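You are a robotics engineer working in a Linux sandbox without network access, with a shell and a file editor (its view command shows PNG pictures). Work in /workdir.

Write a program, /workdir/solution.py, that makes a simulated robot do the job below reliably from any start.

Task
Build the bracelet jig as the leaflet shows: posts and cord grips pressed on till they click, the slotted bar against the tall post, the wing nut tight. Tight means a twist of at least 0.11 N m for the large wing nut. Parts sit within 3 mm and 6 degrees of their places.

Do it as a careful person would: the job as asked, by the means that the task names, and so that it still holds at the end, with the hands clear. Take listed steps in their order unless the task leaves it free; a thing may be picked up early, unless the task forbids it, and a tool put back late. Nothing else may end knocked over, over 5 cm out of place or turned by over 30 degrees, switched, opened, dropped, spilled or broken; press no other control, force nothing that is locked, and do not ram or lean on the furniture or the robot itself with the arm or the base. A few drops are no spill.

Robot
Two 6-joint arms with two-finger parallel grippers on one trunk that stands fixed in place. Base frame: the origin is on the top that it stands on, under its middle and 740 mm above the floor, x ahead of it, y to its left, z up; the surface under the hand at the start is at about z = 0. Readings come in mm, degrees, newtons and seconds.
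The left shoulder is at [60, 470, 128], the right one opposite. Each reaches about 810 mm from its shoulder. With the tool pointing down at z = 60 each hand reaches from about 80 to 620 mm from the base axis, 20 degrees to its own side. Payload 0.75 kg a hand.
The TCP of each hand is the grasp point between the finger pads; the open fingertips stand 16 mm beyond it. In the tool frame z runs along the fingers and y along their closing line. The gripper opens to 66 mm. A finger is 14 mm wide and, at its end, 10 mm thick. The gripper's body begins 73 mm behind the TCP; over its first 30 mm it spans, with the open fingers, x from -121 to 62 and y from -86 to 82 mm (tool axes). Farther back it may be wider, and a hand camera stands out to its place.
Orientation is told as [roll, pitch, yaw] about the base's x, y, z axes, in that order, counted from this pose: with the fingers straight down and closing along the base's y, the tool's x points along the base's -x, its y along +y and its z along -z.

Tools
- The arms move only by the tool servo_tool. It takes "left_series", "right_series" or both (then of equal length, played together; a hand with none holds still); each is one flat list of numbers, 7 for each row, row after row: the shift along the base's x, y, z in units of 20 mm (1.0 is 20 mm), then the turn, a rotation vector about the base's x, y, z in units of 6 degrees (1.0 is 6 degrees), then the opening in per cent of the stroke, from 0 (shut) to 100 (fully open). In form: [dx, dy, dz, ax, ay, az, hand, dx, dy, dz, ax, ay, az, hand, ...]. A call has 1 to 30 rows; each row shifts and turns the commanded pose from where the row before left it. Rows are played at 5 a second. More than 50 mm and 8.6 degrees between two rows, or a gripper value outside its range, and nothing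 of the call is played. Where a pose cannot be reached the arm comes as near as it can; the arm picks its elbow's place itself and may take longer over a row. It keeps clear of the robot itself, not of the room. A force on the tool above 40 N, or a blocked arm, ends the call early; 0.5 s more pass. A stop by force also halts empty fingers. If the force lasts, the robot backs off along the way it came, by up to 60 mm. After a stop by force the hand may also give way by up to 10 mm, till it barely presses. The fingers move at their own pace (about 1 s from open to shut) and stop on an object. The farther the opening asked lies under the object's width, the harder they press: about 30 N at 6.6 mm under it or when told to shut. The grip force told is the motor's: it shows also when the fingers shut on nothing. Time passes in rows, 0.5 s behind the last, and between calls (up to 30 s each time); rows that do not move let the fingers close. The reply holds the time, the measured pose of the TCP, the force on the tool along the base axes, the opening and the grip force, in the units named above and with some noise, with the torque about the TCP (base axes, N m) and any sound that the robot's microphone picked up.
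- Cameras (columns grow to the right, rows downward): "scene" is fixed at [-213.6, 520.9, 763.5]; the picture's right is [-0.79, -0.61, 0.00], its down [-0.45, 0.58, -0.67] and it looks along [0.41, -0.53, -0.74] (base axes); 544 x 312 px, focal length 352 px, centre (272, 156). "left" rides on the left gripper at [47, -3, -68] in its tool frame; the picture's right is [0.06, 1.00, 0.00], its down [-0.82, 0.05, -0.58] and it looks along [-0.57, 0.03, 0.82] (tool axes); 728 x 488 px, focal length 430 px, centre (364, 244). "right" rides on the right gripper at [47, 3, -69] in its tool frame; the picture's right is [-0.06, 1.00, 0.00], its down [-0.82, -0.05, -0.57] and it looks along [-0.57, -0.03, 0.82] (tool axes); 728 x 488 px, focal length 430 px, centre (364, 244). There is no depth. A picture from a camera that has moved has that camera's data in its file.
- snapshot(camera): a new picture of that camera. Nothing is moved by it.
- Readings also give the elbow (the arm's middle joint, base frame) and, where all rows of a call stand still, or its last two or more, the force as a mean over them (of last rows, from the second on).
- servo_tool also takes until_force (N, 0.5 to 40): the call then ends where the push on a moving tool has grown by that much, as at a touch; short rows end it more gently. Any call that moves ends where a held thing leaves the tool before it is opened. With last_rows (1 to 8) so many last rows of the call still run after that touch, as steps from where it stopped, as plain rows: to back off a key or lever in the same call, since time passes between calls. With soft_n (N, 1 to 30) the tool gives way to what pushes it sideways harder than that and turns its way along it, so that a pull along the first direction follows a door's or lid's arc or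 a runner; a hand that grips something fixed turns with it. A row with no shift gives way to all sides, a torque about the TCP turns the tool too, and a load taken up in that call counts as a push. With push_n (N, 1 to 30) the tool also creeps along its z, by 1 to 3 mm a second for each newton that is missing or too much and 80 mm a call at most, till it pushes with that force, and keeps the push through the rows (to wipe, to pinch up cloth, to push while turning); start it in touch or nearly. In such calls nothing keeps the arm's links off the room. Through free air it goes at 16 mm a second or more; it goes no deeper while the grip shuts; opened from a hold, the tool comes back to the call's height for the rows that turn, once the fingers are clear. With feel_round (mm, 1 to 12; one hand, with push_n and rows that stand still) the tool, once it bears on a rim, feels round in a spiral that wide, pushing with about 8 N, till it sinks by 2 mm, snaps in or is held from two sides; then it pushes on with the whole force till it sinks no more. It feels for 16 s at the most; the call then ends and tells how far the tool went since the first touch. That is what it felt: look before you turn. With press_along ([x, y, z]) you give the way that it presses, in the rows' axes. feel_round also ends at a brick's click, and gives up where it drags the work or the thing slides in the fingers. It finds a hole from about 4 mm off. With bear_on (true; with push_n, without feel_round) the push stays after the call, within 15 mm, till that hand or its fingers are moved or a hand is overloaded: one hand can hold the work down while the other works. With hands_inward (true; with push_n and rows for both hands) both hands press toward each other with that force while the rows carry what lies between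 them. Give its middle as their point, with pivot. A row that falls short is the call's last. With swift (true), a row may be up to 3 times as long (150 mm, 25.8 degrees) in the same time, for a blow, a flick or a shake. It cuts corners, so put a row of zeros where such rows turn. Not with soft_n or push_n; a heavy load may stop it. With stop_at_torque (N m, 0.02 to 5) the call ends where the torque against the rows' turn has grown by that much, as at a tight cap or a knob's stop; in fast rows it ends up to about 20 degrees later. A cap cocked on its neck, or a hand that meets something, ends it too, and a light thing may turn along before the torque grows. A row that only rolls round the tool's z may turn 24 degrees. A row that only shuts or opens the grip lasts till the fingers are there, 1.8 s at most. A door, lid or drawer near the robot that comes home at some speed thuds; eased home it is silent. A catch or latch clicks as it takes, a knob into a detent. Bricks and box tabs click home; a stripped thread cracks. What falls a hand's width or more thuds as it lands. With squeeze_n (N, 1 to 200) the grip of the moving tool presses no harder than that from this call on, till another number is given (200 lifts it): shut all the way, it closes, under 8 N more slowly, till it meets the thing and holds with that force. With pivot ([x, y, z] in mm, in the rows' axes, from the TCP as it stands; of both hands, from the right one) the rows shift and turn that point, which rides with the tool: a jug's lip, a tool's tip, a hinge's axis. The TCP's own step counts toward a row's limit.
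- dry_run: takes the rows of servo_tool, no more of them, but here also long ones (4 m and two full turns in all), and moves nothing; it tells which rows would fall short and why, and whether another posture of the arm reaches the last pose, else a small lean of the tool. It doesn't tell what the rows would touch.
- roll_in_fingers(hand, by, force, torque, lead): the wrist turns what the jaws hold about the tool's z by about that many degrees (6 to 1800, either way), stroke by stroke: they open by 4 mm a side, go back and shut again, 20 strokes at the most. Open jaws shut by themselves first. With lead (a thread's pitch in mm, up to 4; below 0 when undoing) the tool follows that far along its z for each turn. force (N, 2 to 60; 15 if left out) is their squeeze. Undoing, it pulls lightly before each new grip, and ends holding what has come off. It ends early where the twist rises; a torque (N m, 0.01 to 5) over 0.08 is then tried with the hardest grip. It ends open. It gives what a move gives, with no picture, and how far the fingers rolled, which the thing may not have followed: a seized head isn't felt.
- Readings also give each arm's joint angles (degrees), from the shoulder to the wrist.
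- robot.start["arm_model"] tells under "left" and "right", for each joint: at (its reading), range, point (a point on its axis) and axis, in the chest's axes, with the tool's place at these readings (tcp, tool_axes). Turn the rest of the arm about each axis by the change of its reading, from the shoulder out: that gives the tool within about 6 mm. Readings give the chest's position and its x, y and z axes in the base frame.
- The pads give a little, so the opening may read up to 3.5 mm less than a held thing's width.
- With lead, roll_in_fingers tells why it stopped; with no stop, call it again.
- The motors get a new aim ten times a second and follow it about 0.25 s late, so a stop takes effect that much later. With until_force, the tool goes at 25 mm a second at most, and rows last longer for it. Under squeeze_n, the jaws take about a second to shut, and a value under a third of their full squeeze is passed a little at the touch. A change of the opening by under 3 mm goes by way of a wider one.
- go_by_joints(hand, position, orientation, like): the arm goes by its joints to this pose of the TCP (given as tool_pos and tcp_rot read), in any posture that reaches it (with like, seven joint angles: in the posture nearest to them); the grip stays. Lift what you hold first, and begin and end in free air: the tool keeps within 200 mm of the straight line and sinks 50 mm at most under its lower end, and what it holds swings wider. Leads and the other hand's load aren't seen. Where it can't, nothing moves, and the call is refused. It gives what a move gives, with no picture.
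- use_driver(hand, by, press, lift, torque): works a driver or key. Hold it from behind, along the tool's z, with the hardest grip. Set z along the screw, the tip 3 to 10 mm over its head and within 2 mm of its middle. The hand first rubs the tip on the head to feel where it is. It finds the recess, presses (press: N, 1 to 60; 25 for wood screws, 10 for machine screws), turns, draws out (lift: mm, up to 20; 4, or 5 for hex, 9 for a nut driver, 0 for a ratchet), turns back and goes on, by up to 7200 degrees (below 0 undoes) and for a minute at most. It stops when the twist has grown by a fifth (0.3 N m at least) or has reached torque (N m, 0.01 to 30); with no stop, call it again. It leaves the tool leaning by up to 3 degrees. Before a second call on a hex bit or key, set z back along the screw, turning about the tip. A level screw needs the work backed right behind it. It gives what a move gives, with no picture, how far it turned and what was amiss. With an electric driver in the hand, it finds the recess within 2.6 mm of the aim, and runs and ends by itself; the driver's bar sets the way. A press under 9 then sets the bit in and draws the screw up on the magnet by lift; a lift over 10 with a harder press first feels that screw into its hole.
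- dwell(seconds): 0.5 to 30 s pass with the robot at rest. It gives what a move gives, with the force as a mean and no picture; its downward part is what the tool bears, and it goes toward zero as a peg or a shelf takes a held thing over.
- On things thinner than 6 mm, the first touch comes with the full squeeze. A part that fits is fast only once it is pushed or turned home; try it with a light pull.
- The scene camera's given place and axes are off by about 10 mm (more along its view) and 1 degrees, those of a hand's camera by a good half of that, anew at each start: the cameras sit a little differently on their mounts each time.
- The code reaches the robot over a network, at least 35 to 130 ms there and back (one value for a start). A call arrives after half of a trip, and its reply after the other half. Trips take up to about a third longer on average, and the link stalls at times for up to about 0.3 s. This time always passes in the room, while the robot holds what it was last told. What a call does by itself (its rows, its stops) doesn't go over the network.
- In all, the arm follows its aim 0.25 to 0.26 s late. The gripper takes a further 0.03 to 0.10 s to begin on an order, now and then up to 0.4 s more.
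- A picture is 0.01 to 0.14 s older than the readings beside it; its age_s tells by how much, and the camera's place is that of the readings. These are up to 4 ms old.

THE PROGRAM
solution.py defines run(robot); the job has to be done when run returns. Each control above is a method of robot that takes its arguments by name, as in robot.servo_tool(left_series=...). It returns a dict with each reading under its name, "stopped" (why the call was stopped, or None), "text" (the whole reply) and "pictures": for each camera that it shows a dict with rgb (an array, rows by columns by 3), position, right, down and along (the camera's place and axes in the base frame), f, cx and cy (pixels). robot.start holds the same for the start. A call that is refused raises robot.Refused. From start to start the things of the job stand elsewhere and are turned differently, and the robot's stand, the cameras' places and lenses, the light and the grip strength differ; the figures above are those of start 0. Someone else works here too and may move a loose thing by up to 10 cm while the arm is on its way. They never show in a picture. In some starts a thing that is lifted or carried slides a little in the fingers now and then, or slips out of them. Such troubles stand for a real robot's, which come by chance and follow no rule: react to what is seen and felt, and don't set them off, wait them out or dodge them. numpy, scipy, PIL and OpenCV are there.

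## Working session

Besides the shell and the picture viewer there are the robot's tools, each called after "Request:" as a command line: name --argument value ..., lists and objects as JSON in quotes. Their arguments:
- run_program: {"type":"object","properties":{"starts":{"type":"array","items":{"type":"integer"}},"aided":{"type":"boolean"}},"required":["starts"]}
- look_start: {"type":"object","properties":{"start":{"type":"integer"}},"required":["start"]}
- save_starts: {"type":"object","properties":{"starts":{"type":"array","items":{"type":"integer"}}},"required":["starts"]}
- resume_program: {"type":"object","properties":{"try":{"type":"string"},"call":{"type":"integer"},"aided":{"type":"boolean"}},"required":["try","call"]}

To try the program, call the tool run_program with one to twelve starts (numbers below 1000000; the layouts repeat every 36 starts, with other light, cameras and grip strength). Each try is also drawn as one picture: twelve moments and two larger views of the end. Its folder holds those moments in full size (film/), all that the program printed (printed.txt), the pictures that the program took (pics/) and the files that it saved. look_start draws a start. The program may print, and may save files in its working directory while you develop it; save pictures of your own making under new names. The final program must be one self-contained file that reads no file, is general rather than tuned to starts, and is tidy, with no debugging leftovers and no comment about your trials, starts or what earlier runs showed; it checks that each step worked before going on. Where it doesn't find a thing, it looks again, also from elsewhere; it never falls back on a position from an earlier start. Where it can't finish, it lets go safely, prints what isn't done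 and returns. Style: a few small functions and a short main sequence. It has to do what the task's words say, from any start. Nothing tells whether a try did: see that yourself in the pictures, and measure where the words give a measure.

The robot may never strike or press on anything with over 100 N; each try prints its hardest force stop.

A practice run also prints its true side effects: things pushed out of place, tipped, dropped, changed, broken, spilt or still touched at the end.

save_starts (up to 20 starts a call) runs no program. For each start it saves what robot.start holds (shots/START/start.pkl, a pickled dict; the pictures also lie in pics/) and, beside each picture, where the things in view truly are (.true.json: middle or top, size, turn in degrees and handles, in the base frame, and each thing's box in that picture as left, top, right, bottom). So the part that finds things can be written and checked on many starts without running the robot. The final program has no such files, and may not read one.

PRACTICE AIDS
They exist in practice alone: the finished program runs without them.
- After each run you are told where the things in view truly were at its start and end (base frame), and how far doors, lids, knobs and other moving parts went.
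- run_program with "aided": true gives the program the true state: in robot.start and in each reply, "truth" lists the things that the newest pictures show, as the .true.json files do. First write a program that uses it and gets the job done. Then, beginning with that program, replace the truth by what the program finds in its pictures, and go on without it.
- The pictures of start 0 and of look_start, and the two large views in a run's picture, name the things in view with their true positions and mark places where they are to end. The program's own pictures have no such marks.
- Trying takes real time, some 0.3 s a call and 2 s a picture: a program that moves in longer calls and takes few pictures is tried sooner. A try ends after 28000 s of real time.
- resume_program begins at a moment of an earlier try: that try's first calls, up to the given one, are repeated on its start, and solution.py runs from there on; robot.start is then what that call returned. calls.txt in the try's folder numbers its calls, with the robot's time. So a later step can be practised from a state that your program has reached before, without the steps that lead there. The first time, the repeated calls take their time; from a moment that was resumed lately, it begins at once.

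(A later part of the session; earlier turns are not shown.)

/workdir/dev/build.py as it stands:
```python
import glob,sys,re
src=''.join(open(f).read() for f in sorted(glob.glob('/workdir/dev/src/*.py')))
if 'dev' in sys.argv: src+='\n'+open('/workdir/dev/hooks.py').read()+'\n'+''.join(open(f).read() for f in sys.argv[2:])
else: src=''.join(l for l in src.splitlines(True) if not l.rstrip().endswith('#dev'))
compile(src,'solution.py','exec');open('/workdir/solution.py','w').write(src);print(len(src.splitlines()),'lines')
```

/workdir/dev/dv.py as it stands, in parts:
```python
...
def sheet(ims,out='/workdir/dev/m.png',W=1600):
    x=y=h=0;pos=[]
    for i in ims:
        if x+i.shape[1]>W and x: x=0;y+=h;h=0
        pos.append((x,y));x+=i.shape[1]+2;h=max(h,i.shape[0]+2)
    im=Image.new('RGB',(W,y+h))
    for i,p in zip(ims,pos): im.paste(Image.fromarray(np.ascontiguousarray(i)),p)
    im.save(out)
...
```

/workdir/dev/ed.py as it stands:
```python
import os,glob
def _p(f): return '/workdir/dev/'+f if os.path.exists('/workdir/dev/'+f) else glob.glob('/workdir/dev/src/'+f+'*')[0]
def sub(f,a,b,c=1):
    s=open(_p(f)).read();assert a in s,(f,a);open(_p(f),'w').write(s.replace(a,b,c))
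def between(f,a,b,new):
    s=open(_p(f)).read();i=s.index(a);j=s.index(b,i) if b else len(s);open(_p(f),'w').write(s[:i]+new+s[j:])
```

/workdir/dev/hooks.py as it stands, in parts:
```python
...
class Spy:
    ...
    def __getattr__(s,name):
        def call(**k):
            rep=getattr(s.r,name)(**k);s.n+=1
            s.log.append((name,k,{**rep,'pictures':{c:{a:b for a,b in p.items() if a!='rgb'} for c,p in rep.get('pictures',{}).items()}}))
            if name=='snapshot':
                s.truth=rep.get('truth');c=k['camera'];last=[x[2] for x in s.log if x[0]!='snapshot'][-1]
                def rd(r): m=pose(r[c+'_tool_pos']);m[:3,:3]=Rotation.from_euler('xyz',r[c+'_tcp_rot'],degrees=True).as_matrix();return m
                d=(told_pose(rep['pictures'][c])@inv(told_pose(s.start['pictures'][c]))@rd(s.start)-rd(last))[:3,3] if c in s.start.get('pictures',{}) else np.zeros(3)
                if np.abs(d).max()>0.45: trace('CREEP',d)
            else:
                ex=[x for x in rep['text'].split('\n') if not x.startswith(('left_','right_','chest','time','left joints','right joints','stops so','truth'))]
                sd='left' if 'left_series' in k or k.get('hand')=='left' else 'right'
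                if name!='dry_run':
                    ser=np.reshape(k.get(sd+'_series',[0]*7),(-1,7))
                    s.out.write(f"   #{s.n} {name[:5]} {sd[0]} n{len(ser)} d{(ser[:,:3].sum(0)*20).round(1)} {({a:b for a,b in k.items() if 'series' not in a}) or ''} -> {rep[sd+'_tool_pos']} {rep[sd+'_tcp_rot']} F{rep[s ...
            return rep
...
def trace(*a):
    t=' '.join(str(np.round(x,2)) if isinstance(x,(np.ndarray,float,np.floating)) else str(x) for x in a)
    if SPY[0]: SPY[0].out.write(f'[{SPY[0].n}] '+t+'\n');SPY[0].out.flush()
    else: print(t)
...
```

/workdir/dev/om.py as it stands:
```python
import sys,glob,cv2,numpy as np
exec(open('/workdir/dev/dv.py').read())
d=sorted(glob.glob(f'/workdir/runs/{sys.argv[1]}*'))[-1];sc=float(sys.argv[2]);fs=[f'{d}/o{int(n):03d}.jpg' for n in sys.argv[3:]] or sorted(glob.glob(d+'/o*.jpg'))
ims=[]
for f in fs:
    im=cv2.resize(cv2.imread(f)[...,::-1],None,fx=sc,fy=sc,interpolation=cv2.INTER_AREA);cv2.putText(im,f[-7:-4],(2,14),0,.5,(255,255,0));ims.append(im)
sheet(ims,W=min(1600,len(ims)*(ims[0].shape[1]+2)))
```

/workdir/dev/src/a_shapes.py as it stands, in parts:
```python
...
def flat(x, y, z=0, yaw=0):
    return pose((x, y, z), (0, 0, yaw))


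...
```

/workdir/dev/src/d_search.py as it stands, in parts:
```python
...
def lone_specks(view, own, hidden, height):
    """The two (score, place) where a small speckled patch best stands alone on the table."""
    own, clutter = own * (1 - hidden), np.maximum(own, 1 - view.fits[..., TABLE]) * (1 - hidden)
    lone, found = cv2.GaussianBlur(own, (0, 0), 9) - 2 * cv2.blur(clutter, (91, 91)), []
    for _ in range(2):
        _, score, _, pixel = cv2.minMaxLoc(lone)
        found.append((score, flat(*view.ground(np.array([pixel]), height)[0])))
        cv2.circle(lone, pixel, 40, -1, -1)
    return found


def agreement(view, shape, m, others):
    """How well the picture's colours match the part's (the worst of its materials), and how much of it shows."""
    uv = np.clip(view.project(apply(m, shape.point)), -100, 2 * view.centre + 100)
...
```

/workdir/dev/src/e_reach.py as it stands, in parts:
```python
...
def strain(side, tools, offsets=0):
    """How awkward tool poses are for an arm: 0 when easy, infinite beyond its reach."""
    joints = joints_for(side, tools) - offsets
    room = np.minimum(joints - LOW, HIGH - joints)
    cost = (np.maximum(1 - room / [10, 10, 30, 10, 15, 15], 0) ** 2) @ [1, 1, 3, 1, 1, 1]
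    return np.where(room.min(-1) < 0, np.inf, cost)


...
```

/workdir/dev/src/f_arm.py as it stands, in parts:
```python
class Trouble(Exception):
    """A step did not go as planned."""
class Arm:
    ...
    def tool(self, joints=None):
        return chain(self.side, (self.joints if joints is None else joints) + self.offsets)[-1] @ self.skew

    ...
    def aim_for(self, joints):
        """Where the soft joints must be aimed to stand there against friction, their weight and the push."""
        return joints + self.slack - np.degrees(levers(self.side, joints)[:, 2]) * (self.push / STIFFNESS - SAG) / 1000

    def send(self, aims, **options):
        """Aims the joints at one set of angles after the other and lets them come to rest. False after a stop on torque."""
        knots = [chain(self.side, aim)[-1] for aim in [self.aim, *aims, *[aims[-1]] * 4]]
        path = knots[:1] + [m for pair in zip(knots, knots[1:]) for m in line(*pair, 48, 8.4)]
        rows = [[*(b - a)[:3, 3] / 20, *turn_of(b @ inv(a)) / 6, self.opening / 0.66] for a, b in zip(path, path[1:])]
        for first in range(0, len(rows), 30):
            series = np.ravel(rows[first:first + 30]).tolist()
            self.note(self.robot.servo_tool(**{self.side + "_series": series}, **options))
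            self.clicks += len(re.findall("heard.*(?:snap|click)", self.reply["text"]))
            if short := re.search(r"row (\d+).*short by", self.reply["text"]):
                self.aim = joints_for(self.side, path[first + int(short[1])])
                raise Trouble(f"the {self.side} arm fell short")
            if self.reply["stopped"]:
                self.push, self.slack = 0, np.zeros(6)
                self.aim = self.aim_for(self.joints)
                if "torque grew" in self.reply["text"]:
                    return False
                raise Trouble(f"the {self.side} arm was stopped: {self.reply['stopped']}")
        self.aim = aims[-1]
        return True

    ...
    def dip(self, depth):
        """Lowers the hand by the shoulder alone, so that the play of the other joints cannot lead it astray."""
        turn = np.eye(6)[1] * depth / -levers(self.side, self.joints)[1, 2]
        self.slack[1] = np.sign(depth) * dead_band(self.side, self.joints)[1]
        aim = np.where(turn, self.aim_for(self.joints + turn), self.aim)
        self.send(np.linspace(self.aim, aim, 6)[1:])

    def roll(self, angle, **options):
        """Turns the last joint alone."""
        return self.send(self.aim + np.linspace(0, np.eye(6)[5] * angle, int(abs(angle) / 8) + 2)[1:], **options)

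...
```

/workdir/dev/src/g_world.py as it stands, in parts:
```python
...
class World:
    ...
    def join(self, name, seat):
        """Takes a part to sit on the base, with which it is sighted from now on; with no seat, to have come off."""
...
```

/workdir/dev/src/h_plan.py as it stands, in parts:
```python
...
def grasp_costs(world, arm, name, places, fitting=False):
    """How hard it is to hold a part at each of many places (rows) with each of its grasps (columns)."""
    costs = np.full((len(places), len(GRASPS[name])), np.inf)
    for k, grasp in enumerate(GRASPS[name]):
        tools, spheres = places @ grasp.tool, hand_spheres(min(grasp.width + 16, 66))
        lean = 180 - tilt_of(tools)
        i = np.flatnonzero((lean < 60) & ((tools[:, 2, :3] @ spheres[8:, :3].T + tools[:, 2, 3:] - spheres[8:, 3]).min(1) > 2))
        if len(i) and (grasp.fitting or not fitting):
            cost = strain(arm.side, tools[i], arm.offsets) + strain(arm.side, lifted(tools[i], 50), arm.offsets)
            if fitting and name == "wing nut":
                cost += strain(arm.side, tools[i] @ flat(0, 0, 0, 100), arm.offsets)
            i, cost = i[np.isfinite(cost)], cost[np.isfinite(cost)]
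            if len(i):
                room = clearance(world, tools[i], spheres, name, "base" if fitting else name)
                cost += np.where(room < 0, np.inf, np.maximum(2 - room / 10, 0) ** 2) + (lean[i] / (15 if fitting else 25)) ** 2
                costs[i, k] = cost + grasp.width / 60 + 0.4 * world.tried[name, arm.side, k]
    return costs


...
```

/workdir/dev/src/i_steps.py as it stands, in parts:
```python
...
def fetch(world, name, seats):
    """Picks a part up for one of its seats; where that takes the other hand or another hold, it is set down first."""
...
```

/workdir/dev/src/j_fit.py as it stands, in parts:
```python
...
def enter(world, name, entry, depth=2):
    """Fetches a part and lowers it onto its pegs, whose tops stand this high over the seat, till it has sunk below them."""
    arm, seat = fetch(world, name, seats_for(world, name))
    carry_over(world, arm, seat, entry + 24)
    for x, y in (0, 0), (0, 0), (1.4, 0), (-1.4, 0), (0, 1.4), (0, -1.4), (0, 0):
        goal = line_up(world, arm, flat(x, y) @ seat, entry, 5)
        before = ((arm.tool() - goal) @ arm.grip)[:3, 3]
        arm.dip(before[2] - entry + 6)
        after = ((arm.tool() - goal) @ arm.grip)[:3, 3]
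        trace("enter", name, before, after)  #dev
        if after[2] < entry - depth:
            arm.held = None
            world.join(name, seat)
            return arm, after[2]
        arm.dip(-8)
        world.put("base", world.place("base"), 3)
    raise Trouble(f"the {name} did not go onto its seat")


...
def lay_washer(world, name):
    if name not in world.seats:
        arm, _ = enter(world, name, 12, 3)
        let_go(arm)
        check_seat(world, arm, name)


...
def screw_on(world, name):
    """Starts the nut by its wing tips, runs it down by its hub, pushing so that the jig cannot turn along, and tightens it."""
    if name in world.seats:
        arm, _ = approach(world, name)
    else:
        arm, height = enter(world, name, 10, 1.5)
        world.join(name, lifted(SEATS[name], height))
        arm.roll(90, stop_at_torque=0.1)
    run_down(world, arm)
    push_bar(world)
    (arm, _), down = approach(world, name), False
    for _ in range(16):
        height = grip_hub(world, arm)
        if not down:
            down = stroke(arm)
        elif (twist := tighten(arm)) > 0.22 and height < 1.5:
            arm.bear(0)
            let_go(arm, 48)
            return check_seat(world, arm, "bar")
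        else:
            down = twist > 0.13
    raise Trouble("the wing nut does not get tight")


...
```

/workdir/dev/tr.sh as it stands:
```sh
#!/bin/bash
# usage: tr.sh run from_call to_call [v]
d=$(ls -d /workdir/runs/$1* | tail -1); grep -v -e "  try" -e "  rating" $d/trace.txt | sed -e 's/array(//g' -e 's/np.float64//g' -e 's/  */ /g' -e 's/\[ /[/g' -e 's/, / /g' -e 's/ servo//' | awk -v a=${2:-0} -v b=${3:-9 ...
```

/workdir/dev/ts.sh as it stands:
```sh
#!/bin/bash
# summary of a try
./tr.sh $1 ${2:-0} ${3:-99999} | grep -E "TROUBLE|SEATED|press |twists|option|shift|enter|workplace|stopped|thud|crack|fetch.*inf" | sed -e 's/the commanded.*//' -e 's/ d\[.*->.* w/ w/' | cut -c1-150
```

```bash
cd /workdir/dev; ./ts.sh 043_start3; grep -c CREEP ../runs/043_start3/trace.txt; grep CREEP ../runs/043_start3/trace.txt | head -5; W=260 ./tr.sh 043_start3 196 210 v
```

```text
[28] workplace inf 19.73 163
[28] shift base left 2 3.6 [260. 60. 0.] -105.0 0.0
[47] fetch tall post inf 2.67
[47] shift tall post right 55 0.98 [310. 0. 0.] 0.0 0.0
[65] fetch tall post 0.75 inf
[65] option tall post left 18 18 180.0
[87] enter tall post [0.9 -0.87 16.1 ] [-0.9 1.76 8.4 ]
[89] press tall post 14 1
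[93] SEATED tall post 0.9 [0.12 0.34 -0.03 0.35 -0.15 0.27]
[93] fetch bar 1.8 inf
[93] option bar left 17 42 180.0
[123] SEATED bar 0.97 [0.48 -0.04 0.25 0.05 0.01 0.12]
[123] fetch washer 2.71 inf
[123] option washer right 42 22 180.0
[148] enter washer [-0.18 0.91 15.37] [-0.78 -1.35 3.87]
[151] SEATED washer 0.89 [-0.07 0.23 0.72 -0.08 0.06 0.82]
[151] fetch wing nut 1.65 inf
[151] option wing nut right 18 33 180.0
[155] TROUBLE the wing nut is not where it was
[188] fetch wing nut 1.32 inf
[188] option wing nut right 54 33 180.0
[204] enter wing nut [-0.19 0.75 14.37] [-0.58 0.13 5.29]
[205] TROUBLE the right arm fell short
[207] TROUBLE the right arm fell short
[209] TROUBLE the right arm fell short
[211] TROUBLE the right arm fell short
[213] TROUBLE the right arm fell short
[215] TROUBLE the right arm fell short
53
[9] CREEP [-0.06 -1.39  0.12]
[12] CREEP [-2.62 -0.82 -0.23]
[14] CREEP [-2.56 -0.75 -0.04]
[19] CREEP [ 0.27 -0.32 -0.45]
[21] CREEP [ 0.38 -0.24 -0.48]
 #196 r n5 d[-0. -0. -0.] -> [209.2 -273.9 19.8] [0.9 0.8 9.6] F[1.4 1.2 -0.6] Tz-0.1 w32.1 
[196] grip 32.1 [0.04 0.36 -0.43 0.11 0.36 0.29]
 #197 r n6 d[-0.1 -0.4 25.3] -> [208.5 -275.0 43.2] [0.9 0.8 9.7] F[1.5 0.9 -7.4] Tz-0.06 w32.1 
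[198] held wing nut [0.84 0.83 0.55] [0.1 0.18 0.83 1.31 -0.07 -0.14]
[198] look None None
[198] truth largewingn:[210,-277,32]y104t0z[24,40]
[198] travel right [244.77 26.6 97.1 ] 18
 #199 r n28 d[35.5 301.7 52.3] -> [246.7 29.4 95.6] [-0.7 0.7 -78.2] F[-5.1 -13.2 -2.6] Tz0.01 w32.1 
[200] CREEP [-2.07 -0.39 0.26]
[200] held wing nut [0.88 0.88 0.88] [-0.03 -0.22 -0.1 -0.04 -0.06 0.05]
[200] look base ([0.88 0.54]) [-0.13 -1.57 1.67 -0.62 0.92 0.33]))
[200] truth ruledjigba:[260,67,27]y-105t0z[0,54] largewingn:[249,27,85]y15t2z[77,93]
[200] miss [-0.43 0.42 18.07 -0.6 -0.22 -0.02]
 #201 r n5 d[1.2 -1.4 -20.8] -> [246.9 28.6 77.9] [-0.7 1.4 -78.2] F[1.0 2.3 4.1] Tz0.0 w32.1 
 #202 r n7 d[-1.8 1.1 3.8] -> [246.9 28.7 77.4] [-0.7 1.4 -78.2] F[-1.1 -0.4 0.1] Tz0.0 w32.1 
[203] CREEP [-2.09 -0.01 0.01]
[203] held wing nut [0.9 0.9 0.9] [0.01 0.11 -0.25 1. 0.09 0.12]
[203] look base ([0.89 0.56]) [0.22 -0.32 1.18 -0.63 0.67 0.16]))
[203] truth ruledjigba:[260,67,27]y-105t0z[0,54] largewingn:[249,27,67]y15t1z[59,75]
[203] miss [-0.38 0.24 -0.63 0.94 -0.18 0.14]
 #204 r n9 d[-0.6 -1.6 -18.2] -> [246.6 28.3 68.3] [-1.1 0.8 -78.2] F[-3.9 -11.3 6.0] Tz-0.02 w32.1 
[204] enter wing nut [-0.19 0.75 14.37] [-0.58 0.13 5.29]
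 #205 r n16 d[0. 0. 0.] {'stop_at_torque': 0.1} -> [246.5 28.6 68.2] [-1.4 0.0 -106.4] F[-2.9 -7.2 6.7] Tz0.05 w32.1 right hand out of reach approached as far as the arm can: row 5 (row 5: joint 6 at its end (1 is at the shoulder); short by 1.0 mm and 7.0 degr
[205] TROUBLE the right arm fell short
 #206 l n5 d[0. 0. 0.] -> [261.2 462.2 242.7] [-3.6 -1.8 -0.2] F[0.7 0.3 0.3] Tz0.0 w65.7 
 #207 r n30 d[0.2 1.2 6. ] -> [246.7 28.6 68.2] [-1.7 0.0 -106.7] F[-1.2 -2.2 7.9] Tz0.05 w32.1 right hand out of reach approached as far as the arm can: row 1 (row 1: joint 6 at its end (1 is at the shoulder); short by 1.0 mm and 8.0 degrees)
[207] TROUBLE the right arm fell short
 #208 l n5 d[0. 0. 0.] -> [261.2 462.2 242.7] [-3.6 -1.8 -0.2] F[-0.2 -0.4 0.6] Tz-0.02 w65.7 
 #209 r n30 d[0.3 1.2 5.9] -> [246.8 28.6 68.1] [-1.8 0.0 -106.7] F[-1.0 1.3 9.1] Tz0.04 w32.1 right hand out of reach approached as far as the arm can: row 1 (row 1: joint 6 at its end (1 is at the shoulder); short by 1.0 mm and 8.0 degrees)
[209] TROUBLE the right arm fell short
 #210 l n5 d[0. 0. 0.] -> [261.2 462.2 242.7] [-3.6 -1.8 -0.2] F[0.7 -0.1 -0.5] Tz0.01 w65.7 
```

```bash
cd /workdir/dev; grep -h -A2 "short by" ../runs/0[0-3]*/trace.txt ../runs/040*/trace.txt 2>/dev/null | cut -c1-330 | head -14; grep -h "the commanded" ../runs/041_start2/trace.txt | head -1 | cut -c100-500; W=200 ./tr.sh 043_start3 151 156; python3 om.py 043_start3 0.6 155
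```

```text
   #145 servo r n6 d[0. 0. 0.]  -> [304.8, -193.3, 47.6] [-1.7, 2.3, -124.5] F[3.9, 2.5, -4.4] Tz0.52 w11.8 right hand out of reach, approached as far as the arm can: row 5 (row 5: joint 6 at its end (1 is at the shoulder); short by 2.0 mm and 6.0 degrees)
   #146 servo r n5 d[ -2.5   2.1 -30.3]  -> [303.6, -190.8, 23.8] [-1.4, -5.1, -106.3] F[-5.9, -7.3, -0.3] Tz-0.04 w11.8 
   #147 servo r n1 d[1.8 2.2 0.3]  -> [305.3, -189.8, 24.5] [-0.7, -5.1, -105.1] F[-3.6, -4.8, 0.8] Tz-0.05 w11.8 
--
   #180 servo r n6 d[-0.  0.  0.]  -> [308.4, -191.3, 49.6] [-0.6, 2.8, -123.6] F[2.1, 1.4, -5.1] Tz0.5 w11.2 right hand out of reach, approached as far as the arm can: row 4 (row 4: joint 6 at its end (1 is at the shoulder); short by 3.0 mm and 7.0 degrees)
   #181 servo r n4 d[ -4.2   0.8 -32.6]  -> [305.9, -191.3, 23.6] [-0.9, -4.7, -110.3] F[-5.9, -5.8, 0.5] Tz-0.04 w11.2 
   #182 servo r n1 d[0.6 3.2 1.9]  -> [306.9, -187.3, 24.7] [-0.6, -4.7, -108.5] F[-4.2, -5.5, -0.8] Tz-0.04 w11.2 
--
   #34 servo r n28 d[0. 0. 0.]  -> [280.2, -100.0, 147.7] [-0.3, 0.1, -111.6] F[2.8, 3.8, 1.1] Tz0.45 w65.9 right hand out of reach, approached as far as the arm can: row 27 (row 27: joint 6 at its end (1 is at the shoulder); short by 1.0 mm and 5.0 degrees)
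[34] S limit False [ 280.2 -100.   147.7]
   #35 servo r n13 d[0. 0. 0.]  -> [280.4, -101.6, 149.3] [-0.8, 1.5, -16.7] F[-3.8, -5.4, -1.3] Tz-0.03 w65.9 
--
   #277 servo r n27 d[-1.1 -2.4  6.8]  -> [281.2, -9.6, 64.8] [-2.3, 1.7, -108.2] F[6.5, 10.6, -3.1] Tz0.46 w48.3 right hand out of reach, approached as far as the arm can: row 18 (row 18: joint 6 at its end (1 is at the shoulder); short by 1.0 mm and 5.0 degrees)
 F[-0.4, -2.9, 0.0] Tz0.0 w11.2 stopped in row 11 (right hand): the torque grew by the amount asked; the commanded pose is now the measured one
[151] CREEP [-2.65 1.95 0.39]
[151] look base ([0.87 0.56]) [-3.73 -3.78 -0.12 0.45 0.61 -0.48]))
[151] truth ruledjigba:[260,67,27]y-105t0z[0,54]
[151] SEATED washer 0.89 [-0.07 0.23 0.72 -0.08 0.06 0.82]
[151] CHECKPOINT [-1. 0.4 -0.4 3.5 1.8 -0.7 -0.3 0.1 0. 0.3 -0.5 -0. ] [0.7 -0. -0.3 -1.2 1.2 -2.1 0.1 -0.1 0.1 -0.2 -0.5 -0.1]
[151] fetch wing nut 1.65 inf
[151] option wing nut right 18 33 180.0
[151] travel right [265.46 -248.76 90. ] 18
[153] CREEP [-2.59 1.45 0.14]
[153] look wing nut ([0.82 0.95]) [0.16 0.06 0.09 -0.14 0.07 0.2 ]))
[153] truth largewingn:[270,-249,8]y118t0z[0,16]
[155] CREEP [-2.52 1.66 0.34]
[155] look wing nut ([0.08 1. ]) [-0.12 -1.36 -0.07 -0.03 0.01 -0.26]))
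[155] truth largewingn:[210,-277,8]y104t0z[0,16]
[155] TROUBLE the wing nut is not where it was
```

View /workdir/dev/m.png

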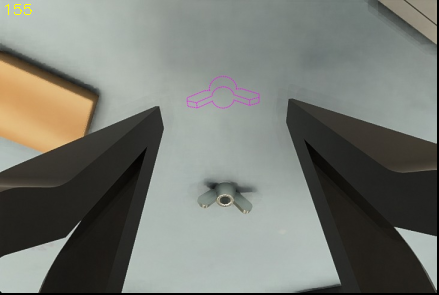

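```bash
cd /workdir/dev; W=150 ./tr.sh 043_start3 136 151 v | grep -v -e CREEP -e held;  W=150 ./tr.sh 043_start3 72 93 v | grep -v -e CREEP -e held
```

```text
[136] look base ([0.89 0.47]) [0.16 -1.19 -0.62 -0.36 0.14 0.23]))
[136] truth ruledjigba:[263,62,27]y-105t0z[0,54] nylonwasher:[255,20,78]y-34t1z[76,80]
[136] miss [-2.33 -0.07 18.41 0.12 0.08 -0.45]
 #137 r n5 d[-2. 1.8 -18.4] -> [248.1 23.7 72.5] [-1.8 1.7 -148.6] F[1.2 0.5 4.4] Tz0.02 w20.2 
 #138 r n5 d[1.3 -2.2 -2.8] -> [247.5 22.2 66.5] [-1.3 1.1 -148.2] F[-3.6 -10.5 -0.1] Tz-0.02 w20.2 
 #139 r n5 d[2.3 3.7 18.6] -> [248.9 22.8 67.5] [-1.6 1.2 -148.5] F[1.2 4.0 -4.8] Tz0.04 w20.2 
 #140 r n7 d[-1.6 -2.6 -14.9] -> [249.1 22.7 66.6] [-1.7 1.3 -148.7] F[1.5 5.7 2.7] Tz0.0 w20.2 
[141] look base ([0.87 0.46]) [0.32 -0.13 -0.03 -0.06 0.37 -0.09]))
[141] truth ruledjigba:[263,62,27]y-105t0z[0,54] nylonwasher:[253,22,56]y-34t1z[55,58]
[141] miss [-0.54 -0.69 -2.51 -0.95 0.3 -0.15]
 #142 r n5 d[-0.4 -0.3 -3.4] -> [248.1 22.5 66.2] [-1.3 0.1 -148.2] F[-4.8 -11.4 -1.6] Tz0.01 w20.2 
 #143 r n5 d[0.4 0.3 14.9] -> [247.8 22.8 67.5] [-1.9 -0.1 -148.5] F[6.0 16.6 -1.4] Tz-0.01 w20.2 
 #144 r n5 d[0.7 -0. 0. ] -> [247.8 22.7 67.8] [-1.9 0.0 -148.5] F[5.7 14.9 -1.6] Tz0.02 w20.2 
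 #145 r n5 d[0.7 0.1 0. ] -> [247.9 22.9 68.2] [-1.9 0.0 -148.6] F[2.0 6.1 -2.9] Tz-0.03 w20.2 
 #146 r n7 d[-2.5 0. -10.9] -> [248.2 23.1 67.8] [-1.9 0.1 -148.9] F[-0.1 0.7 -0.1] Tz-0.02 w20.2 
[147] look base ([0.88 0.46]) [-0.28 -0.  0.26 -0.12 0.26 -0.12]))
[147] truth ruledjigba:[263,62,27]y-105t0z[0,54] nylonwasher:[252,22,57]y-35t1z[56,59]
[147] miss [0.5 0.12 -1.63 0.75 -0.25 -0.16]
 #148 r n9 d[-0.7 -1.8 -16.8] -> [247.7 21.1 56.3] [-1.2 -1.0 -148.9] F[-3.7 -8.9 2.2] Tz-0.04 w20.2 
[148] enter washer [-0.18 0.91 15.37] [-0.78 -1.35 3.87]
 #149 r n5 d[-0. -0. 0.] -> [248.7 20.8 56.2] [-1.0 -0.9 -149.0] F[-4.3 -11.1 2.3] Tz0.02 w35.0 
 #150 r n7 d[0.1 0.5 61.1] -> [246.7 22.3 98.2] [-0.9 -1.2 -148.6] F[3.5 10.2 -2.9] Tz0.05 w35.4 
[151] look base ([0.87 0.56]) [-3.73 -3.78 -0.12 0.45 0.61 -0.48]))
[151] truth ruledjigba:[260,67,27]y-105t0z[0,54]
[151] SEATED washer 0.89 [-0.07 0.23 0.72 -0.08 0.06 0.82]
[151] CHECKPOINT [-1. 0.4 -0.4 3.5 1.8 -0.7 -0.3 0.1 0. 0.3 -0.5 -0. ] [0.7 -0. -0.3 -1.2 1.2 -2.1 0.1 -0.1 0.1 -0.2 -0.5 -0.1]
[151] fetch wing nut 1.65 inf
[151] option wing nut right 18 33 180.0
[151] travel right [265.46 -248.76 90. ] 18
[72] look tall post ([0.92 1. ]) [0.1  0.02 -0.95 -0.41 -0.04 -0.11]))
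[72] truth talljigpos:[314,1,29]y180t0z[0,58]
 #73 l n6 d[-1.1 0.8 -23.1] -> [310.5 -0.5 61.9] [2.0 3.9 91.1] F[1.2 -1.4 4.0] Tz-0.03 w34.3 
 #74 l n5 d[-0.7 -0. -3.6] -> [310.3 -0.2 57.8] [2.9 4.1 91.1] F[1.5 -0.4 3.0] Tz-0.05 w34.3 
 #75 l n5 d[0. -0. 0.] -> [310.2 -0.1 57.6] [2.9 4.0 91.1] F[-0.1 0.3 6.1] Tz0.02 w17.1 
[75] grip 17.1 [-0.49 -0.36 0.87 -0.64 0.16 0.04]
 #76 l n6 d[0.9 -1.5 42.8] -> [309.4 2.3 80.1] [2.9 3.7 91.3] F[1.5 -2.4 -4.7] Tz0.03 w17.1 
[77] look None None
[77] truth talljigpos:[314,3,52]y-180t1z[22,81]
[77] travel left [285.91 151.43 121.59] 18
 #78 l n29 d[-24.8 144. 32.8] -> [285.3 140.6 126.8] [-3.7 0.9 -14.0] F[6.0 -8.9 0.2] Tz0.05 w17.1 
[79] look base ([0.93 0.57]) [0.16 0.42 0.27 0.64 0.06 0.23]))
[79] truth ruledjigba:[263,58,27]y-105t0z[0,54] talljigpos:[288,146,99]y75t1z[69,128]
[79] miss [3.08 1.21 22.57 0.21 -0.31 -0.33]
 #80 l n6 d[0.1 3. -31.1] -> [285.7 145.0 105.3] [-3.4 1.0 -13.5] F[1.0 -0.8 3.8] Tz-0.02 w17.1 
 #81 l n5 d[-1.3 -1.7 0. ] -> [285.2 143.4 103.5] [-3.4 0.8 -13.5] F[1.9 -2.7 2.5] Tz0.02 w17.1 
 #82 l n7 d[0.5 -0.3 4.3] -> [284.4 143.7 103.5] [-3.4 1.1 -13.5] F[-0.3 -0.4 -1.0] Tz-0.02 w17.1 
[83] look base ([0.95 0.58]) [0.06 0.03 -0.07 0.14 0.09 -0.01]))
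[83] truth ruledjigba:[263,58,27]y-105t0z[0,54] talljigpos:[287,150,76]y75t0z[46,105]
[83] miss [-0.02 -1.28 -0.66 -0.25 -0.06 -0.05]
 #84 l n5 d[1.9 -0.4 0.1] -> [285.2 144.0 103.6] [-3.3 0.9 -13.1] F[0.9 -0.5 -0.2] Tz0.01 w17.1 
 #85 l n7 d[-1.9 1. 0. ] -> [285.7 143.5 103.3] [-3.5 0.8 -13.1] F[3.5 -6.4 1.0] Tz-0.03 w17.1 
[86] look base ([0.95 0.57]) [-0.03 0.35 0.05 0.08 0.05 0.04]))
[86] truth ruledjigba:[263,58,27]y-105t0z[0,54] talljigpos:[288,149,75]y75t1z[46,104]
[86] miss [-0.02 0.31 -0.9 0.17 -0.14 0.33]
 #87 l n9 d[-0.6 0.8 -14.5] -> [284.6 145.0 95.4] [-2.6 1.8 -13.1] F[0.6 -0.9 3.7] Tz-0.02 w17.1 
[87] enter tall post [0.9 -0.87 16.1 ] [-0.9 1.76 8.4 ]
 #88 l n7 d[-0.4 0.8 -9.7] -> [285.0 144.2 86.5] [-2.6 1.9 -12.7] F[2.6 -2.9 10.7] Tz-0.07 w17.1 heard: snap
 #89 l n7 d[-2. 3.2 -11. ] -> [285.1 144.2 86.3] [-2.6 1.9 -12.7] F[-2.6 2.3 18.3] Tz-0.03 w17.1 
[89] press tall post 14 1
 #90 l n7 d[2.9 -4.6 17.7] -> [285.5 144.4 86.8] [-2.7 1.9 -12.7] F[2.3 -3.4 0.8] Tz0.0 w17.1 
 #91 l n5 d[0. -0. -0.] -> [285.2 144.4 86.7] [-2.7 1.9 -12.7] F[2.8 -2.7 0.7] Tz0.01 w32.2 
 #92 l n7 d[-0.5 -0.1 50.7] -> [283.8 145.8 130.6] [-2.5 2.3 -12.9] F[-1.0 -0.4 -4.7] Tz0.02 w32.2 
[93] look base ([0.92 0.75]) [-0.98 -0.65 0.22 -0.34 0.07 0.37]))
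[93] truth ruledjigba:[263,59,27]y-105t0z[0,54]
[93] SEATED tall post 0.9 [0.12 0.34 -0.03 0.35 -0.15 0.27]
[93] CHECKPOINT [-0.9 0.3 -0.1 3.5 1.7 -0.7 -0.2 0.1 -0. 0.2 -0.5 -0. ] [0.7 0. -0.3 -1.2 1.1 -2.2 -0.1 0. 0.1 -0.1 -0.5 -0.1]
[93] fetch bar 1.8 inf
[93] option bar left 17 42 180.0
[93] travel left [148.97 27.43 89.49] 18
```

```bash
cd /workdir/dev; cat > e1.py <<'EOF'
from ed import *
between('hooks.py',"            if name=='snapshot':\n","            else:\n","            if name=='snapshot': s.truth=rep.get('truth')\n")
between('f','            if short := re.search','        self.aim = aims[-1]','''            if why := self.reply["stopped"] or "short by" in self.reply["text"] and "out of reach":
                self.push, self.slack = 0, np.zeros(6)
                self.aim = self.aim_for(self.joints)
                if "torque grew" in why:
                    return False
                raise Trouble(f"the {self.side} arm was stopped: {why}")
''')
sub('h','cost += strain(arm.side, tools[i] @ flat(0, 0, 0, 100), arm.offsets)','cost += strain(arm.side, tools[i], arm.offsets - np.eye(6)[5] * 95)')
between('j','        before = ((arm.tool() - goal)','        arm.dip(-8)','''        for _ in range(2):
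            arm.dip(((arm.tool() - goal) @ arm.grip)[2, 3] - entry + 5)
            height = ((arm.tool() - goal) @ arm.grip)[2, 3]
            trace("enter", name, ((arm.tool() - goal) @ arm.grip)[:3, 3])  #dev
            if height < entry - depth:
                arm.held = None
                world.join(name, seat)
                return arm, height
''')
sub('j','enter(world, name, 12, 3)','enter(world, name, 13, 3)')
sub('j','''        arm.roll(90, stop_at_torque=0.1)''','''        arm.dip(max(height - 4, 1))
        arm.roll(min(90, 160 - arm.joints[5]), stop_at_torque=0.1)''')
EOF
python3 e1.py; python3 build.py dev; grep -h "torque grew" ../runs/041_start2/trace.txt | cut -c1-10;  grep -n "stopped" ../runs/041_start10/printed.txt
```

```text
1531 lines
   #275 se
2:the left arm was stopped: stopped in row 7 (left hand): the held thing left the tool; the commanded pose is now the measured one
```

Request:
run_program --starts '[3,10,6,29]' --aided true

```text
start 3: the program ran to its end; ended at 1060 s after 454 calls; force stops 0; side effects: none; picture: runs/044_start3/film.png
truly, at the start (base frame, mm): ruled jig base middle [90.0, -50.0, 27.0], turned -90.0 degrees; slotted jig bar middle [155.0, 41.0, 12.0], turned 86.0 degrees; nylon washer middle [229.0, -113.0, 18.0], turned -95.0 degrees; tall jig post middle [130.0, -306.0, 29.0], turned -72.0 degrees; large wing nut middle [270.0, -249.0, 8.0], turned 118.0 degrees; short jig post middle [24.0, 185.0, 23.0], turned 24.0 degrees; cord grip middle [122.0, 225.0, 12.0], turned 108.0 degrees; cord grip middle [33.0, -275.0, 12.0], turned -165.0 degrees; jig leaflet middle [436.0, -173.0, 133.0], turned -95.0 degrees; hardware rest middle [226.0, -140.0, 8.0], turned -95.0 degrees
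truly, at the end (base frame, mm): ruled jig base middle [269.0, 64.0, 27.0], turned -105.0 degrees; slotted jig bar middle [267.0, 55.0, 41.0], turned -105.0 degrees; tall jig post middle [294.0, 156.0, 59.0], turned 75.0 degrees; short jig post middle [245.0, -27.0, 65.0], turned -104.0 degrees; cord grip middle [294.0, 156.0, 90.0], turned -105.0 degrees; cord grip middle [245.0, -27.0, 90.0], turned 75.0 degrees; sealed paste pot middle [550.0, 450.0, 42.0], turned -90.0 degrees; jig leaflet middle [436.0, -173.0, 133.0], turned -95.0 degrees; masking tape roll middle [570.0, 350.0, 12.0], turned -90.0 degrees; hardware rest middle [226.0, -142.0, 8.0], turned -94.0 degrees
The jig is built.

start 10: the program ran to its end; ended at 989 s after 417 calls; force stops 0; side effects: none; picture: runs/044_start10/film.png
truly, at the start (base frame, mm): ruled jig base middle [243.0, -13.0, 27.0], turned -1.0 degrees; slotted jig bar middle [204.0, 145.0, 12.0], turned -88.0 degrees; nylon washer middle [225.0, -134.0, 18.0], turned -68.0 degrees; tall jig post middle [117.0, -225.0, 29.0], turned 122.0 degrees; large wing nut middle [308.0, -196.0, 8.0], turned 71.0 degrees; short jig post middle [40.0, 188.0, 23.0], turned 82.0 degrees; cord grip middle [103.0, 266.0, 12.0], turned -48.0 degrees; cord grip middle [207.0, -305.0, 12.0], turned 116.0 degrees; jig leaflet middle [502.0, 138.0, 133.0], turned -96.0 degrees; hardware rest middle [235.0, -159.0, 8.0], turned -68.0 degrees; masking tape roll middle [570.0, 450.0, 12.0], turned -90.0 degrees
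truly, at the end (base frame, mm): ruled jig base middle [254.0, 2.0, 27.0], turned 5.0 degrees; slotted jig bar middle [263.0, 2.0, 41.0], turned 5.0 degrees; nylon washer middle [296.0, 5.0, 42.0], turned -124.0 degrees; tall jig post middle [159.0, -7.0, 59.0], turned 5.0 degrees; large wing nut middle [296.0, 5.0, 52.0], turned -20.0 degrees; short jig post middle [349.0, 9.0, 65.0], turned 6.0 degrees; cord grip middle [159.0, -7.0, 90.0], turned 6.0 degrees; cord grip middle [349.0, 9.0, 90.0], turned 5.0 degrees; sealed paste pot middle [550.0, 550.0, 42.0], turned -90.0 degrees; hardware rest middle [235.0, -159.0, 8.0], turned -69.0 degrees; masking tape roll middle [570.0, 450.0, 12.0], turned -90.0 degrees; jig leaflet middle [502.0, 138.0, 133.0], turned -96.0 degrees
The jig is built.

start 6: the program ran to its end; ended at 1136 s after 481 calls; force stops 0; side effects: none; picture: runs/044_start6/film.png
truly, at the start (base frame, mm): ruled jig base middle [90.0, -50.0, 27.0], turned -90.0 degrees; slotted jig bar middle [222.0, 144.0, 12.0], turned -100.0 degrees; tall jig post middle [9.0, -224.0, 29.0], turned -16.0 degrees; short jig post middle [23.0, 123.0, 23.0], turned -154.0 degrees; cord grip middle [54.0, 250.0, 12.0], turned -87.0 degrees; cord grip middle [157.0, -189.0, 12.0], turned 64.0 degrees; jig leaflet middle [445.0, -82.0, 133.0], turned -91.0 degrees; hardware rest middle [248.0, -206.0, 8.0], turned -100.0 degrees; masking tape roll middle [570.0, 350.0, 12.0], turned -90.0 degrees
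truly, at the end (base frame, mm): ruled jig base middle [98.0, -20.0, 27.0], turned -93.0 degrees; slotted jig bar middle [97.0, -29.0, 41.0], turned -93.0 degrees; nylon washer middle [96.0, -62.0, 42.0], turned 120.0 degrees; tall jig post middle [102.0, 75.0, 59.0], turned -93.0 degrees; large wing nut middle [96.0, -62.0, 52.0], turned 120.0 degrees; short jig post middle [93.0, -114.0, 65.0], turned -92.0 degrees; cord grip middle [102.0, 75.0, 90.0], turned 87.0 degrees; cord grip middle [93.0, -114.0, 90.0], turned -91.0 degrees; sealed paste pot middle [550.0, 450.0, 42.0], turned -90.0 degrees; hardware rest middle [249.0, -210.0, 8.0], turned -97.0 degrees
the right arm was stopped: out of reach
The jig is built.

start 29: the program ran to its end; ended at 650 s after 243 calls; force stops 1, the hardest at 40 N; side effects: none; picture: runs/044_start29/film.png
truly, at the start (base frame, mm): ruled jig base middle [90.0, -50.0, 27.0], turned -90.0 degrees; slotted jig bar middle [232.0, 2.0, 12.0], turned 157.0 degrees; nylon washer middle [282.0, -185.0, 18.0], turned -113.0 degrees; tall jig post middle [53.0, -252.0, 29.0], turned 129.0 degrees; large wing nut middle [309.0, -229.0, 5.0], turned 86.0 degrees; short jig post middle [127.0, 104.0, 23.0], turned 14.0 degrees; cord grip middle [199.0, 273.0, 12.0], turned 62.0 degrees; cord grip middle [118.0, -291.0, 12.0], turned -14.0 degrees; jig leaflet middle [491.0, -135.0, 133.0], turned -81.0 degrees; hardware rest middle [271.0, -210.0, 8.0], turned -113.0 degrees; masking tape roll middle [570.0, 350.0, 12.0], turned -90.0 degrees
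truly, at the end (base frame, mm): ruled jig base middle [194.0, -3.0, 27.0], turned -149.0 degrees; slotted jig bar middle [187.0, -7.0, 42.0], turned -149.0 degrees; nylon washer middle [158.0, -25.0, 43.0], turned -38.0 degrees; tall jig post middle [275.0, 46.0, 59.0], turned 31.0 degrees; large wing nut middle [309.0, -229.0, 5.0], turned 86.0 degrees; short jig post middle [127.0, 104.0, 23.0], turned 14.0 degrees; cord grip middle [199.0, 273.0, 12.0], turned 62.0 degrees; cord grip middle [118.0, -291.0, 12.0], turned -14.0 degrees; hardware rest middle [270.0, -213.0, 8.0], turned -112.0 degrees; masking tape roll middle [570.0, 350.0, 12.0], turned -90.0 degrees; jig leaflet middle [491.0, -135.0, 133.0], turned -81.0 degrees
no way to bring the wing nut to its seat
the left arm was stopped: stopped in row 1 (left hand): the force on the tool passed its limit at 40 N (the readings are from after the stop); the commanded pose is now the measured one
no way to bring the wing nut to its seat
no way to bring the wing nut to its seat
Not done: wing nut, short post, red grip, green grip
```

```bash
cd /workdir/dev; cat > ts.sh <<'EOF'
#!/bin/bash
# summary of a try
./tr.sh $1 ${2:-0} ${3:-99999} | grep -E "TROUBLE|SEATED|press |twists|shift|enter|workplace|stopped|thud|crack|fetch.*inf [0-9]|short by" | python3 -c "
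import sys,re
out=[]
for l in sys.stdin:
    l=re.sub(r' d\[.*->.* w',' w',re.sub('the commanded.*','',l.strip()));n,l=l.split(' ',1)
    v=re.findall(r'-?\d+\.\d*',l)
    if l.startswith('SEATED wing'): out.append(f'{float(v[3]):.1f}'+('' if float(v[0])>.72 else f'({v[0]})'))
    elif l.startswith('SEATED'): out.append(f'{n}S:{l.split()[1]} {v[0]} {float(v[1]):.1f},{float(v[2]):.1f},{float(v[3]):.1f}')
    elif l.startswith('enter'): out.append(f'e{float(v[2]):.1f}')
    elif l.startswith('press'): out.append('p'+'/'.join(l.split()[-2:]))
    elif 'torque grew' in l: out.append('STOP')
    elif l.startswith('twists'): out.append('tw '+' '.join(v[-4:]))
    else: out.append(n+l[:110])
print(' | '.join(out))"
EOF
for s in 3 10 6 29; do echo "== $s"; ./ts.sh 044_start$s; done
```

```text
== 3
[28]workplace inf 19.89 163 | [28]shift base left 2 3.6 [260. 60. 0.] -105.0 0.0 | [49]fetch tall post inf 2.64 | [49]shift tall post right 55 0.97 [310. 0. 0.] 0.0 0.0 | e7.5 | p14/1 | [97]S:tall 0.91 0.1,0.3,-0.0 | [130]S:bar 0.97 0.5,-0.1,0.2 | e5.3 | [164]S:washer 0.91 0.3,-0.3,-0.1 | e5.5 | 6.1 | 5.2 | 4.5 | 4.1 | 3.6 | 3.1 | 2.6 | 2.0 | 1.2 | 0.7 | [288]S:bar 0.95 -0.4,0.1,0.1 | 1.3 | 1.0 | 0.3 | STOP | 0.2 | tw 0.21 0.24 0.22 0.28 | [347]S:bar 0.88 -1.2,0.2,0.6 | e4.2 | p14/1 | [398]S:short 0.9 -0.3,-0.5,0.1 | e6.0 | p14/1 | [424]S:red 0.96 0.1,0.2,-0.4 | e5.4 | p14/1 | [447]S:green 0.96 0.1,0.4,-0.6
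== 10
[28]workplace 6.92 11.4 218 | e3.7 | p14/1 | [53]S:tall 0.93 -0.0,0.2,-0.1 | [77]S:bar 0.95 -1.0,0.0,0.1 | e3.7 | [118]S:washer 0.94 -0.1,0.4,-0.3 | e5.9 | 6.2 | 5.8 | 5.4 | 4.8 | 4.3 | 3.9 | 3.5 | 2.9 | 2.2 | 1.8 | 1.3 | 1.0 | STOP | [254]S:bar 0.93 -1.1,-0.0,0.1 | -0.3 | -0.3 | STOP | -0.4 | tw 0.16 0.17 0.22 0.27 | [302]S:bar 0.96 -0.5,-0.1,-0.1 | e4.4 | p14/1 | [333]S:short 0.9 0.1,-0.1,0.2 | e2.1 | p14/1 | [362]S:red 0.95 -0.1,-0.2,-0.2 | e0.2 | p14/1 | [410]S:green 0.96 -0.2,-0.2,-0.4
== 6
[28]workplace 15.34 15.43 212 | [37]TROUBLE the right arm was stopped: out of reach | [76]workplace 15.23 15.4 208 | e12.0 | e12.0 | e1.3 | p14/1 | [117]S:tall 0.93 0.3,0.1,0.2 | [150]S:bar 0.93 -0.2,0.1,0.0 | e5.1 | [196]S:washer 0.83 0.0,0.0,0.0 | e5.9 | 5.8 | 4.9 | 4.9 | 3.7 | 2.9 | 2.5 | 1.8 | 1.3 | 0.5 | [316]S:bar 0.94 -0.7,0.0,0.1 | -0.4 | -0.4 | -0.4 | 0.2 | STOP | 0.3 | tw 0.26 0.25 0.24 0.34 | [388]S:bar 0.98 0.1,-0.0,-0.1 | e6.6 | p14/1 | [420]S:short 0.94 0.1,0.0,-0.3 | e4.2 | p14/1 | [451]S:red 0.98 -0.1,0.1,-0.3 | e4.2 | p14/1 | [474]S:green 0.92 -0.2,-0.1,-0.4
== 29
[28]workplace 13.5 16.32 328 | e5.9 | p14/1 | [53]S:tall 0.92 0.2,0.0,0.4 | [78]S:bar 0.98 0.1,-0.0,0.1 | e6.2 | [121]S:washer 0.9 0.2,0.4,-0.4 | [121]TROUBLE no way to bring the wing nut to its seat | [153]workplace inf 12.57 980 | [153]shift base left 2 1.93 [210. 0. 0.] -150.0 0.0 | #177l n5 w56.2 stopped in row 1 (left hand): the force on the tool passed its limit at 40 N (the readings are from | [177]TROUBLE the left arm was stopped: stopped in row 1 (left hand): the force on the tool passed its limit at 40 N | [208]workplace 6.82 11.44 851 | [208]TROUBLE no way to bring the wing nut to its seat | [238]workplace 6.82 11.44 852 | [238]TROUBLE no way to bring the wing nut to its seat
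```

```bash
cd /workdir/dev; grep -h twists ../runs/044*/trace.txt; W=330 ./tr.sh 044_start6 28 37 v | grep -v -e found -e truth| tail -9; W=170 ./tr.sh 044_start29 168 179 v
```

```text
[298] twists [0.1  0.07 0.06 0.01 0.02 0.04 0.12 0.16 0.17 0.22 0.27]
[343] twists [ 0.08  0.06 -0.02  0.02 -0.02 -0.04  0.01  0.1   0.12  0.18  0.16  0.16  0.14  0.23  0.21  0.24  0.22  0.28]
[384] twists [ 0.14  0.09  0.1   0.   -0.01  0.04  0.13  0.23  0.26  0.25  0.24  0.34]
 #33 r n6 d[0.1 -0.7 -26.1] -> [14.5 -232.6 54.9] [0.6 -1.4 -107.7] F[-0.4 -0.2 4.4] Tz-0.02 w33.8 
 #34 r n5 d[0. 0. 0.] -> [14.1 -233.0 54.1] [0.7 -1.6 -107.4] F[-0.1 -2.7 6.6] Tz-0.05 w17.1 
[34] grip 17.1 [0.13 -0.45 0.55 -0.07 -0.33 -0.53]
 #35 r n6 d[-0.7 3. 30.5] -> [14.2 -233.7 77.7] [0.9 -1.9 -107.4] F[0.1 0.7 -7.1] Tz-0.04 w17.1 
[36] held tall post [0.9 0.9 0.52] [-0.12 -0.14 -0.79 -0.37 0.21 0.37]
[36] look None None
[36] travel right [93.64 45.66 122.09] 18
 #37 r n30 d[28.9 162.9 129.4] -> [34.1 -98.5 208.6] [1.3 1.8 141.3] F[0.2 -9.3 -4.0] Tz0.09 w17.1 right hand out of reach approached as far as the arm can: row 26 (row 26: the arm would meet the robot's body; short by 6.0 mm and 5.0 degrees)
[37] TROUBLE the right arm was stopped: out of reach
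 #168 l n6 d[-3.5 -1.5 -23.1] -> [199.9 3.1 33.7] [-4.3 1.1 -147.4] F[-0.1 0.6 11.2] Tz0.05 w41.5 
 #169 l n5 d[-0.3 1.6 -4.9] -> [200.0 2.9 33.7] [-4.3 1.1 -147.6] F[0.0 2.8 11.5] Tz0.16 w41.5 
 #170 l n5 d[-0.9 1.7 -4.9] -> [200.2 2.7 33.6] [-4.2 1.1 -147.7] F[-0.1 -0.5 19.8] Tz0.21 w41.5 
 #171 l n5 d[-1.2 2.3 -1. ] -> [200.2 2.8 33.6] [-4.2 1.1 -147.8] F[-1.3 4.4 15.1] Tz0.26 w41.5 
 #172 l n5 d[-0.8 1. -0.7] -> [200.2 2.9 33.6] [-4.2 1.1 -147.9] F[0.9 -2.7 17.6] Tz0.23 w41.5 
 #173 l n5 d[-0.8 0.9 -0.5] -> [200.2 3.1 33.5] [-4.2 1.4 -148.1] F[1.2 -2.2 15.2] Tz0.26 w41.5 
 #174 l n5 d[-0.2 0.9 -0.6] -> [200.2 3.6 33.1] [-4.5 1.3 -148.4] F[0.6 0.4 16.0] Tz0.06 w41.6 
 #175 l n5 d[-1.3 -2.4 -0.3] -> [200.0 3.6 33.1] [-4.6 1.2 -148.4] F[-0.2 4.5 17.1] Tz-0.04 w41.6 
 #176 l n9 d[-0.3 -1. -8.6] -> [199.7 2.6 32.3] [-4.2 1.0 -148.3] F[1.8 -0.8 31.5] Tz0.04 w41.6 
 #177 l n5 d[0. -0. -0.] -> [198.1 5.0 20.2] [-5.0 1.3 -148.4] F[-1.9 5.4 2.6] Tz-0.03 w56.2 stopped in row 1 (left hand): the force on the tool passed its limit at 40 N 
[177] TROUBLE the left arm was stopped: stopped in row 1 (left hand): the force on the tool passed its limit at 40 N (the readings are from after the stop); the commanded
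 #178 l n7 d[-0. -0. 0.] -> [197.6 5.3 20.7] [-5.2 1.2 -148.4] F[-0.7 2.8 1.6] Tz0.0 w56.1 
 #179 l n5 d[-0. -0. 0.] -> [197.8 4.8 20.6] [-5.1 1.2 -148.4] F[0.3 -0.6 1.5] Tz-0.02 w66.1 
```

```bash
cd /workdir/dev; for s in 6 10; do grep -o -E "^\[[0-9]+\].*ruledjigba:\[[^]]*\]y-?[0-9]*" ../runs/044_start$s/trace.txt | sed -e 's/ .*ruledjigba://' -e 's/,27//' | awk -F']' '{k=$2 $3; if(k!=p) printf "%s ",$0; p=k}'; echo; done
```

```text
[87][90,-50]y-90 [117][89,-46]y-91 [150][89,-43]y-91 [196][89,-42]y-91 [218][90,-39]y-91 [229][90,-38]y-91 [238][90,-36]y-91 [249][91,-35]y-91 [259][92,-34]y-91 [268][93,-32]y-91 [279][93,-31]y-91 [291][94,-28]y-91 [302][95,-26]y-92 [316][95,-24]y-92 [341][96,-20]y-92 [353][98,-17]y-92 [388][98,-17]y-93 [420][98,-19]y-93 [474][98,-20]y-93 
[40][243,-13]y-1 [53][243,-13]y0 [77][240,-13]y0 [118][242,-11]y0 [138][242,-9]y0 [146][243,-9]y0 [156][244,-8]y0 [169][244,-7]y0 [177][245,-6]y0 [187][244,-6]y0 [196][245,-6]y0 [206][247,-5]y0 [215][248,-3]y0 [223][248,-2]y1 [231][249,-1]y1 [241][250,2]y2 [254][251,1]y4 [280][251,0]y4 [333][254,-2]y4 [362][253,0]y4 [410][254,2]y5 
```

```bash
cd /workdir/dev; W=170 ./tr.sh 044_start29 153 168 | grep -v -e found; python3 - <<'EOF'
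exec(open('dv.py').read())
a=cv2.imread('/workdir/runs/044_start6/pics/000_scene.png')[...,::-1]
b=[cv2.resize(cv2.imread(f)[...,::-1],None,fx=.64,fy=.64) for f in sorted(glob.glob('/workdir/runs/044_start29/o16*.jpg'))[-2:]]
sheet([a]+b,W=1500)
EOF
```

```text
[153] CHECKPOINT [-0.6 0.8 -0.9 0.3 -2.1 1.3 -0. -0.1 -0.1 0.2 -0.5 0.1] [-0.8 0. -0.1 0.5 -0.1 -1. -0.2 -0. 0.1 -0.1 -0.6 -0. ]
[153] workplace inf 12.57 980
[153] shift base left 2 1.93 [210. 0. 0.] -150.0 0.0
[153] travel right [260. -470. 240.] 18
[156] travel left [94.23 -48.56 102.12] 18
[159] look base ([0.9  0.74]) [0.55 -1.08 -0.2  -0.28 0.56 0.2 ]))
[159] truth ruledjigba:[88,-45,27]y-91t0z[0,54]
[161] look base ([0.87 0.77]) [0.35 -0.49 0.12 -0.37 0.03 -0.11]))
[161] truth ruledjigba:[88,-45,27]y-91t0z[0,54]
[163] grip 41.5 [0.54 0.64 1.4 0.22 0.34 0.14]
[165] held base [0.24 0.64 0.77] [-10.37 0.94 10.75 2.37 0.05 0.03]
[165] look None None
[165] truth ruledjigba:[89,-45,48]y-91t0z[20,75]
[165] travel left [198.9 -6.39 44.88] 18
[167] held base [0.73 0.72 0.71] [0.03 0.1 -0.01 0.17 -0.07 -0.08]
[167] look None None
[167] truth ruledjigba:[196,-2,46]y-149t2z[18,73]
```

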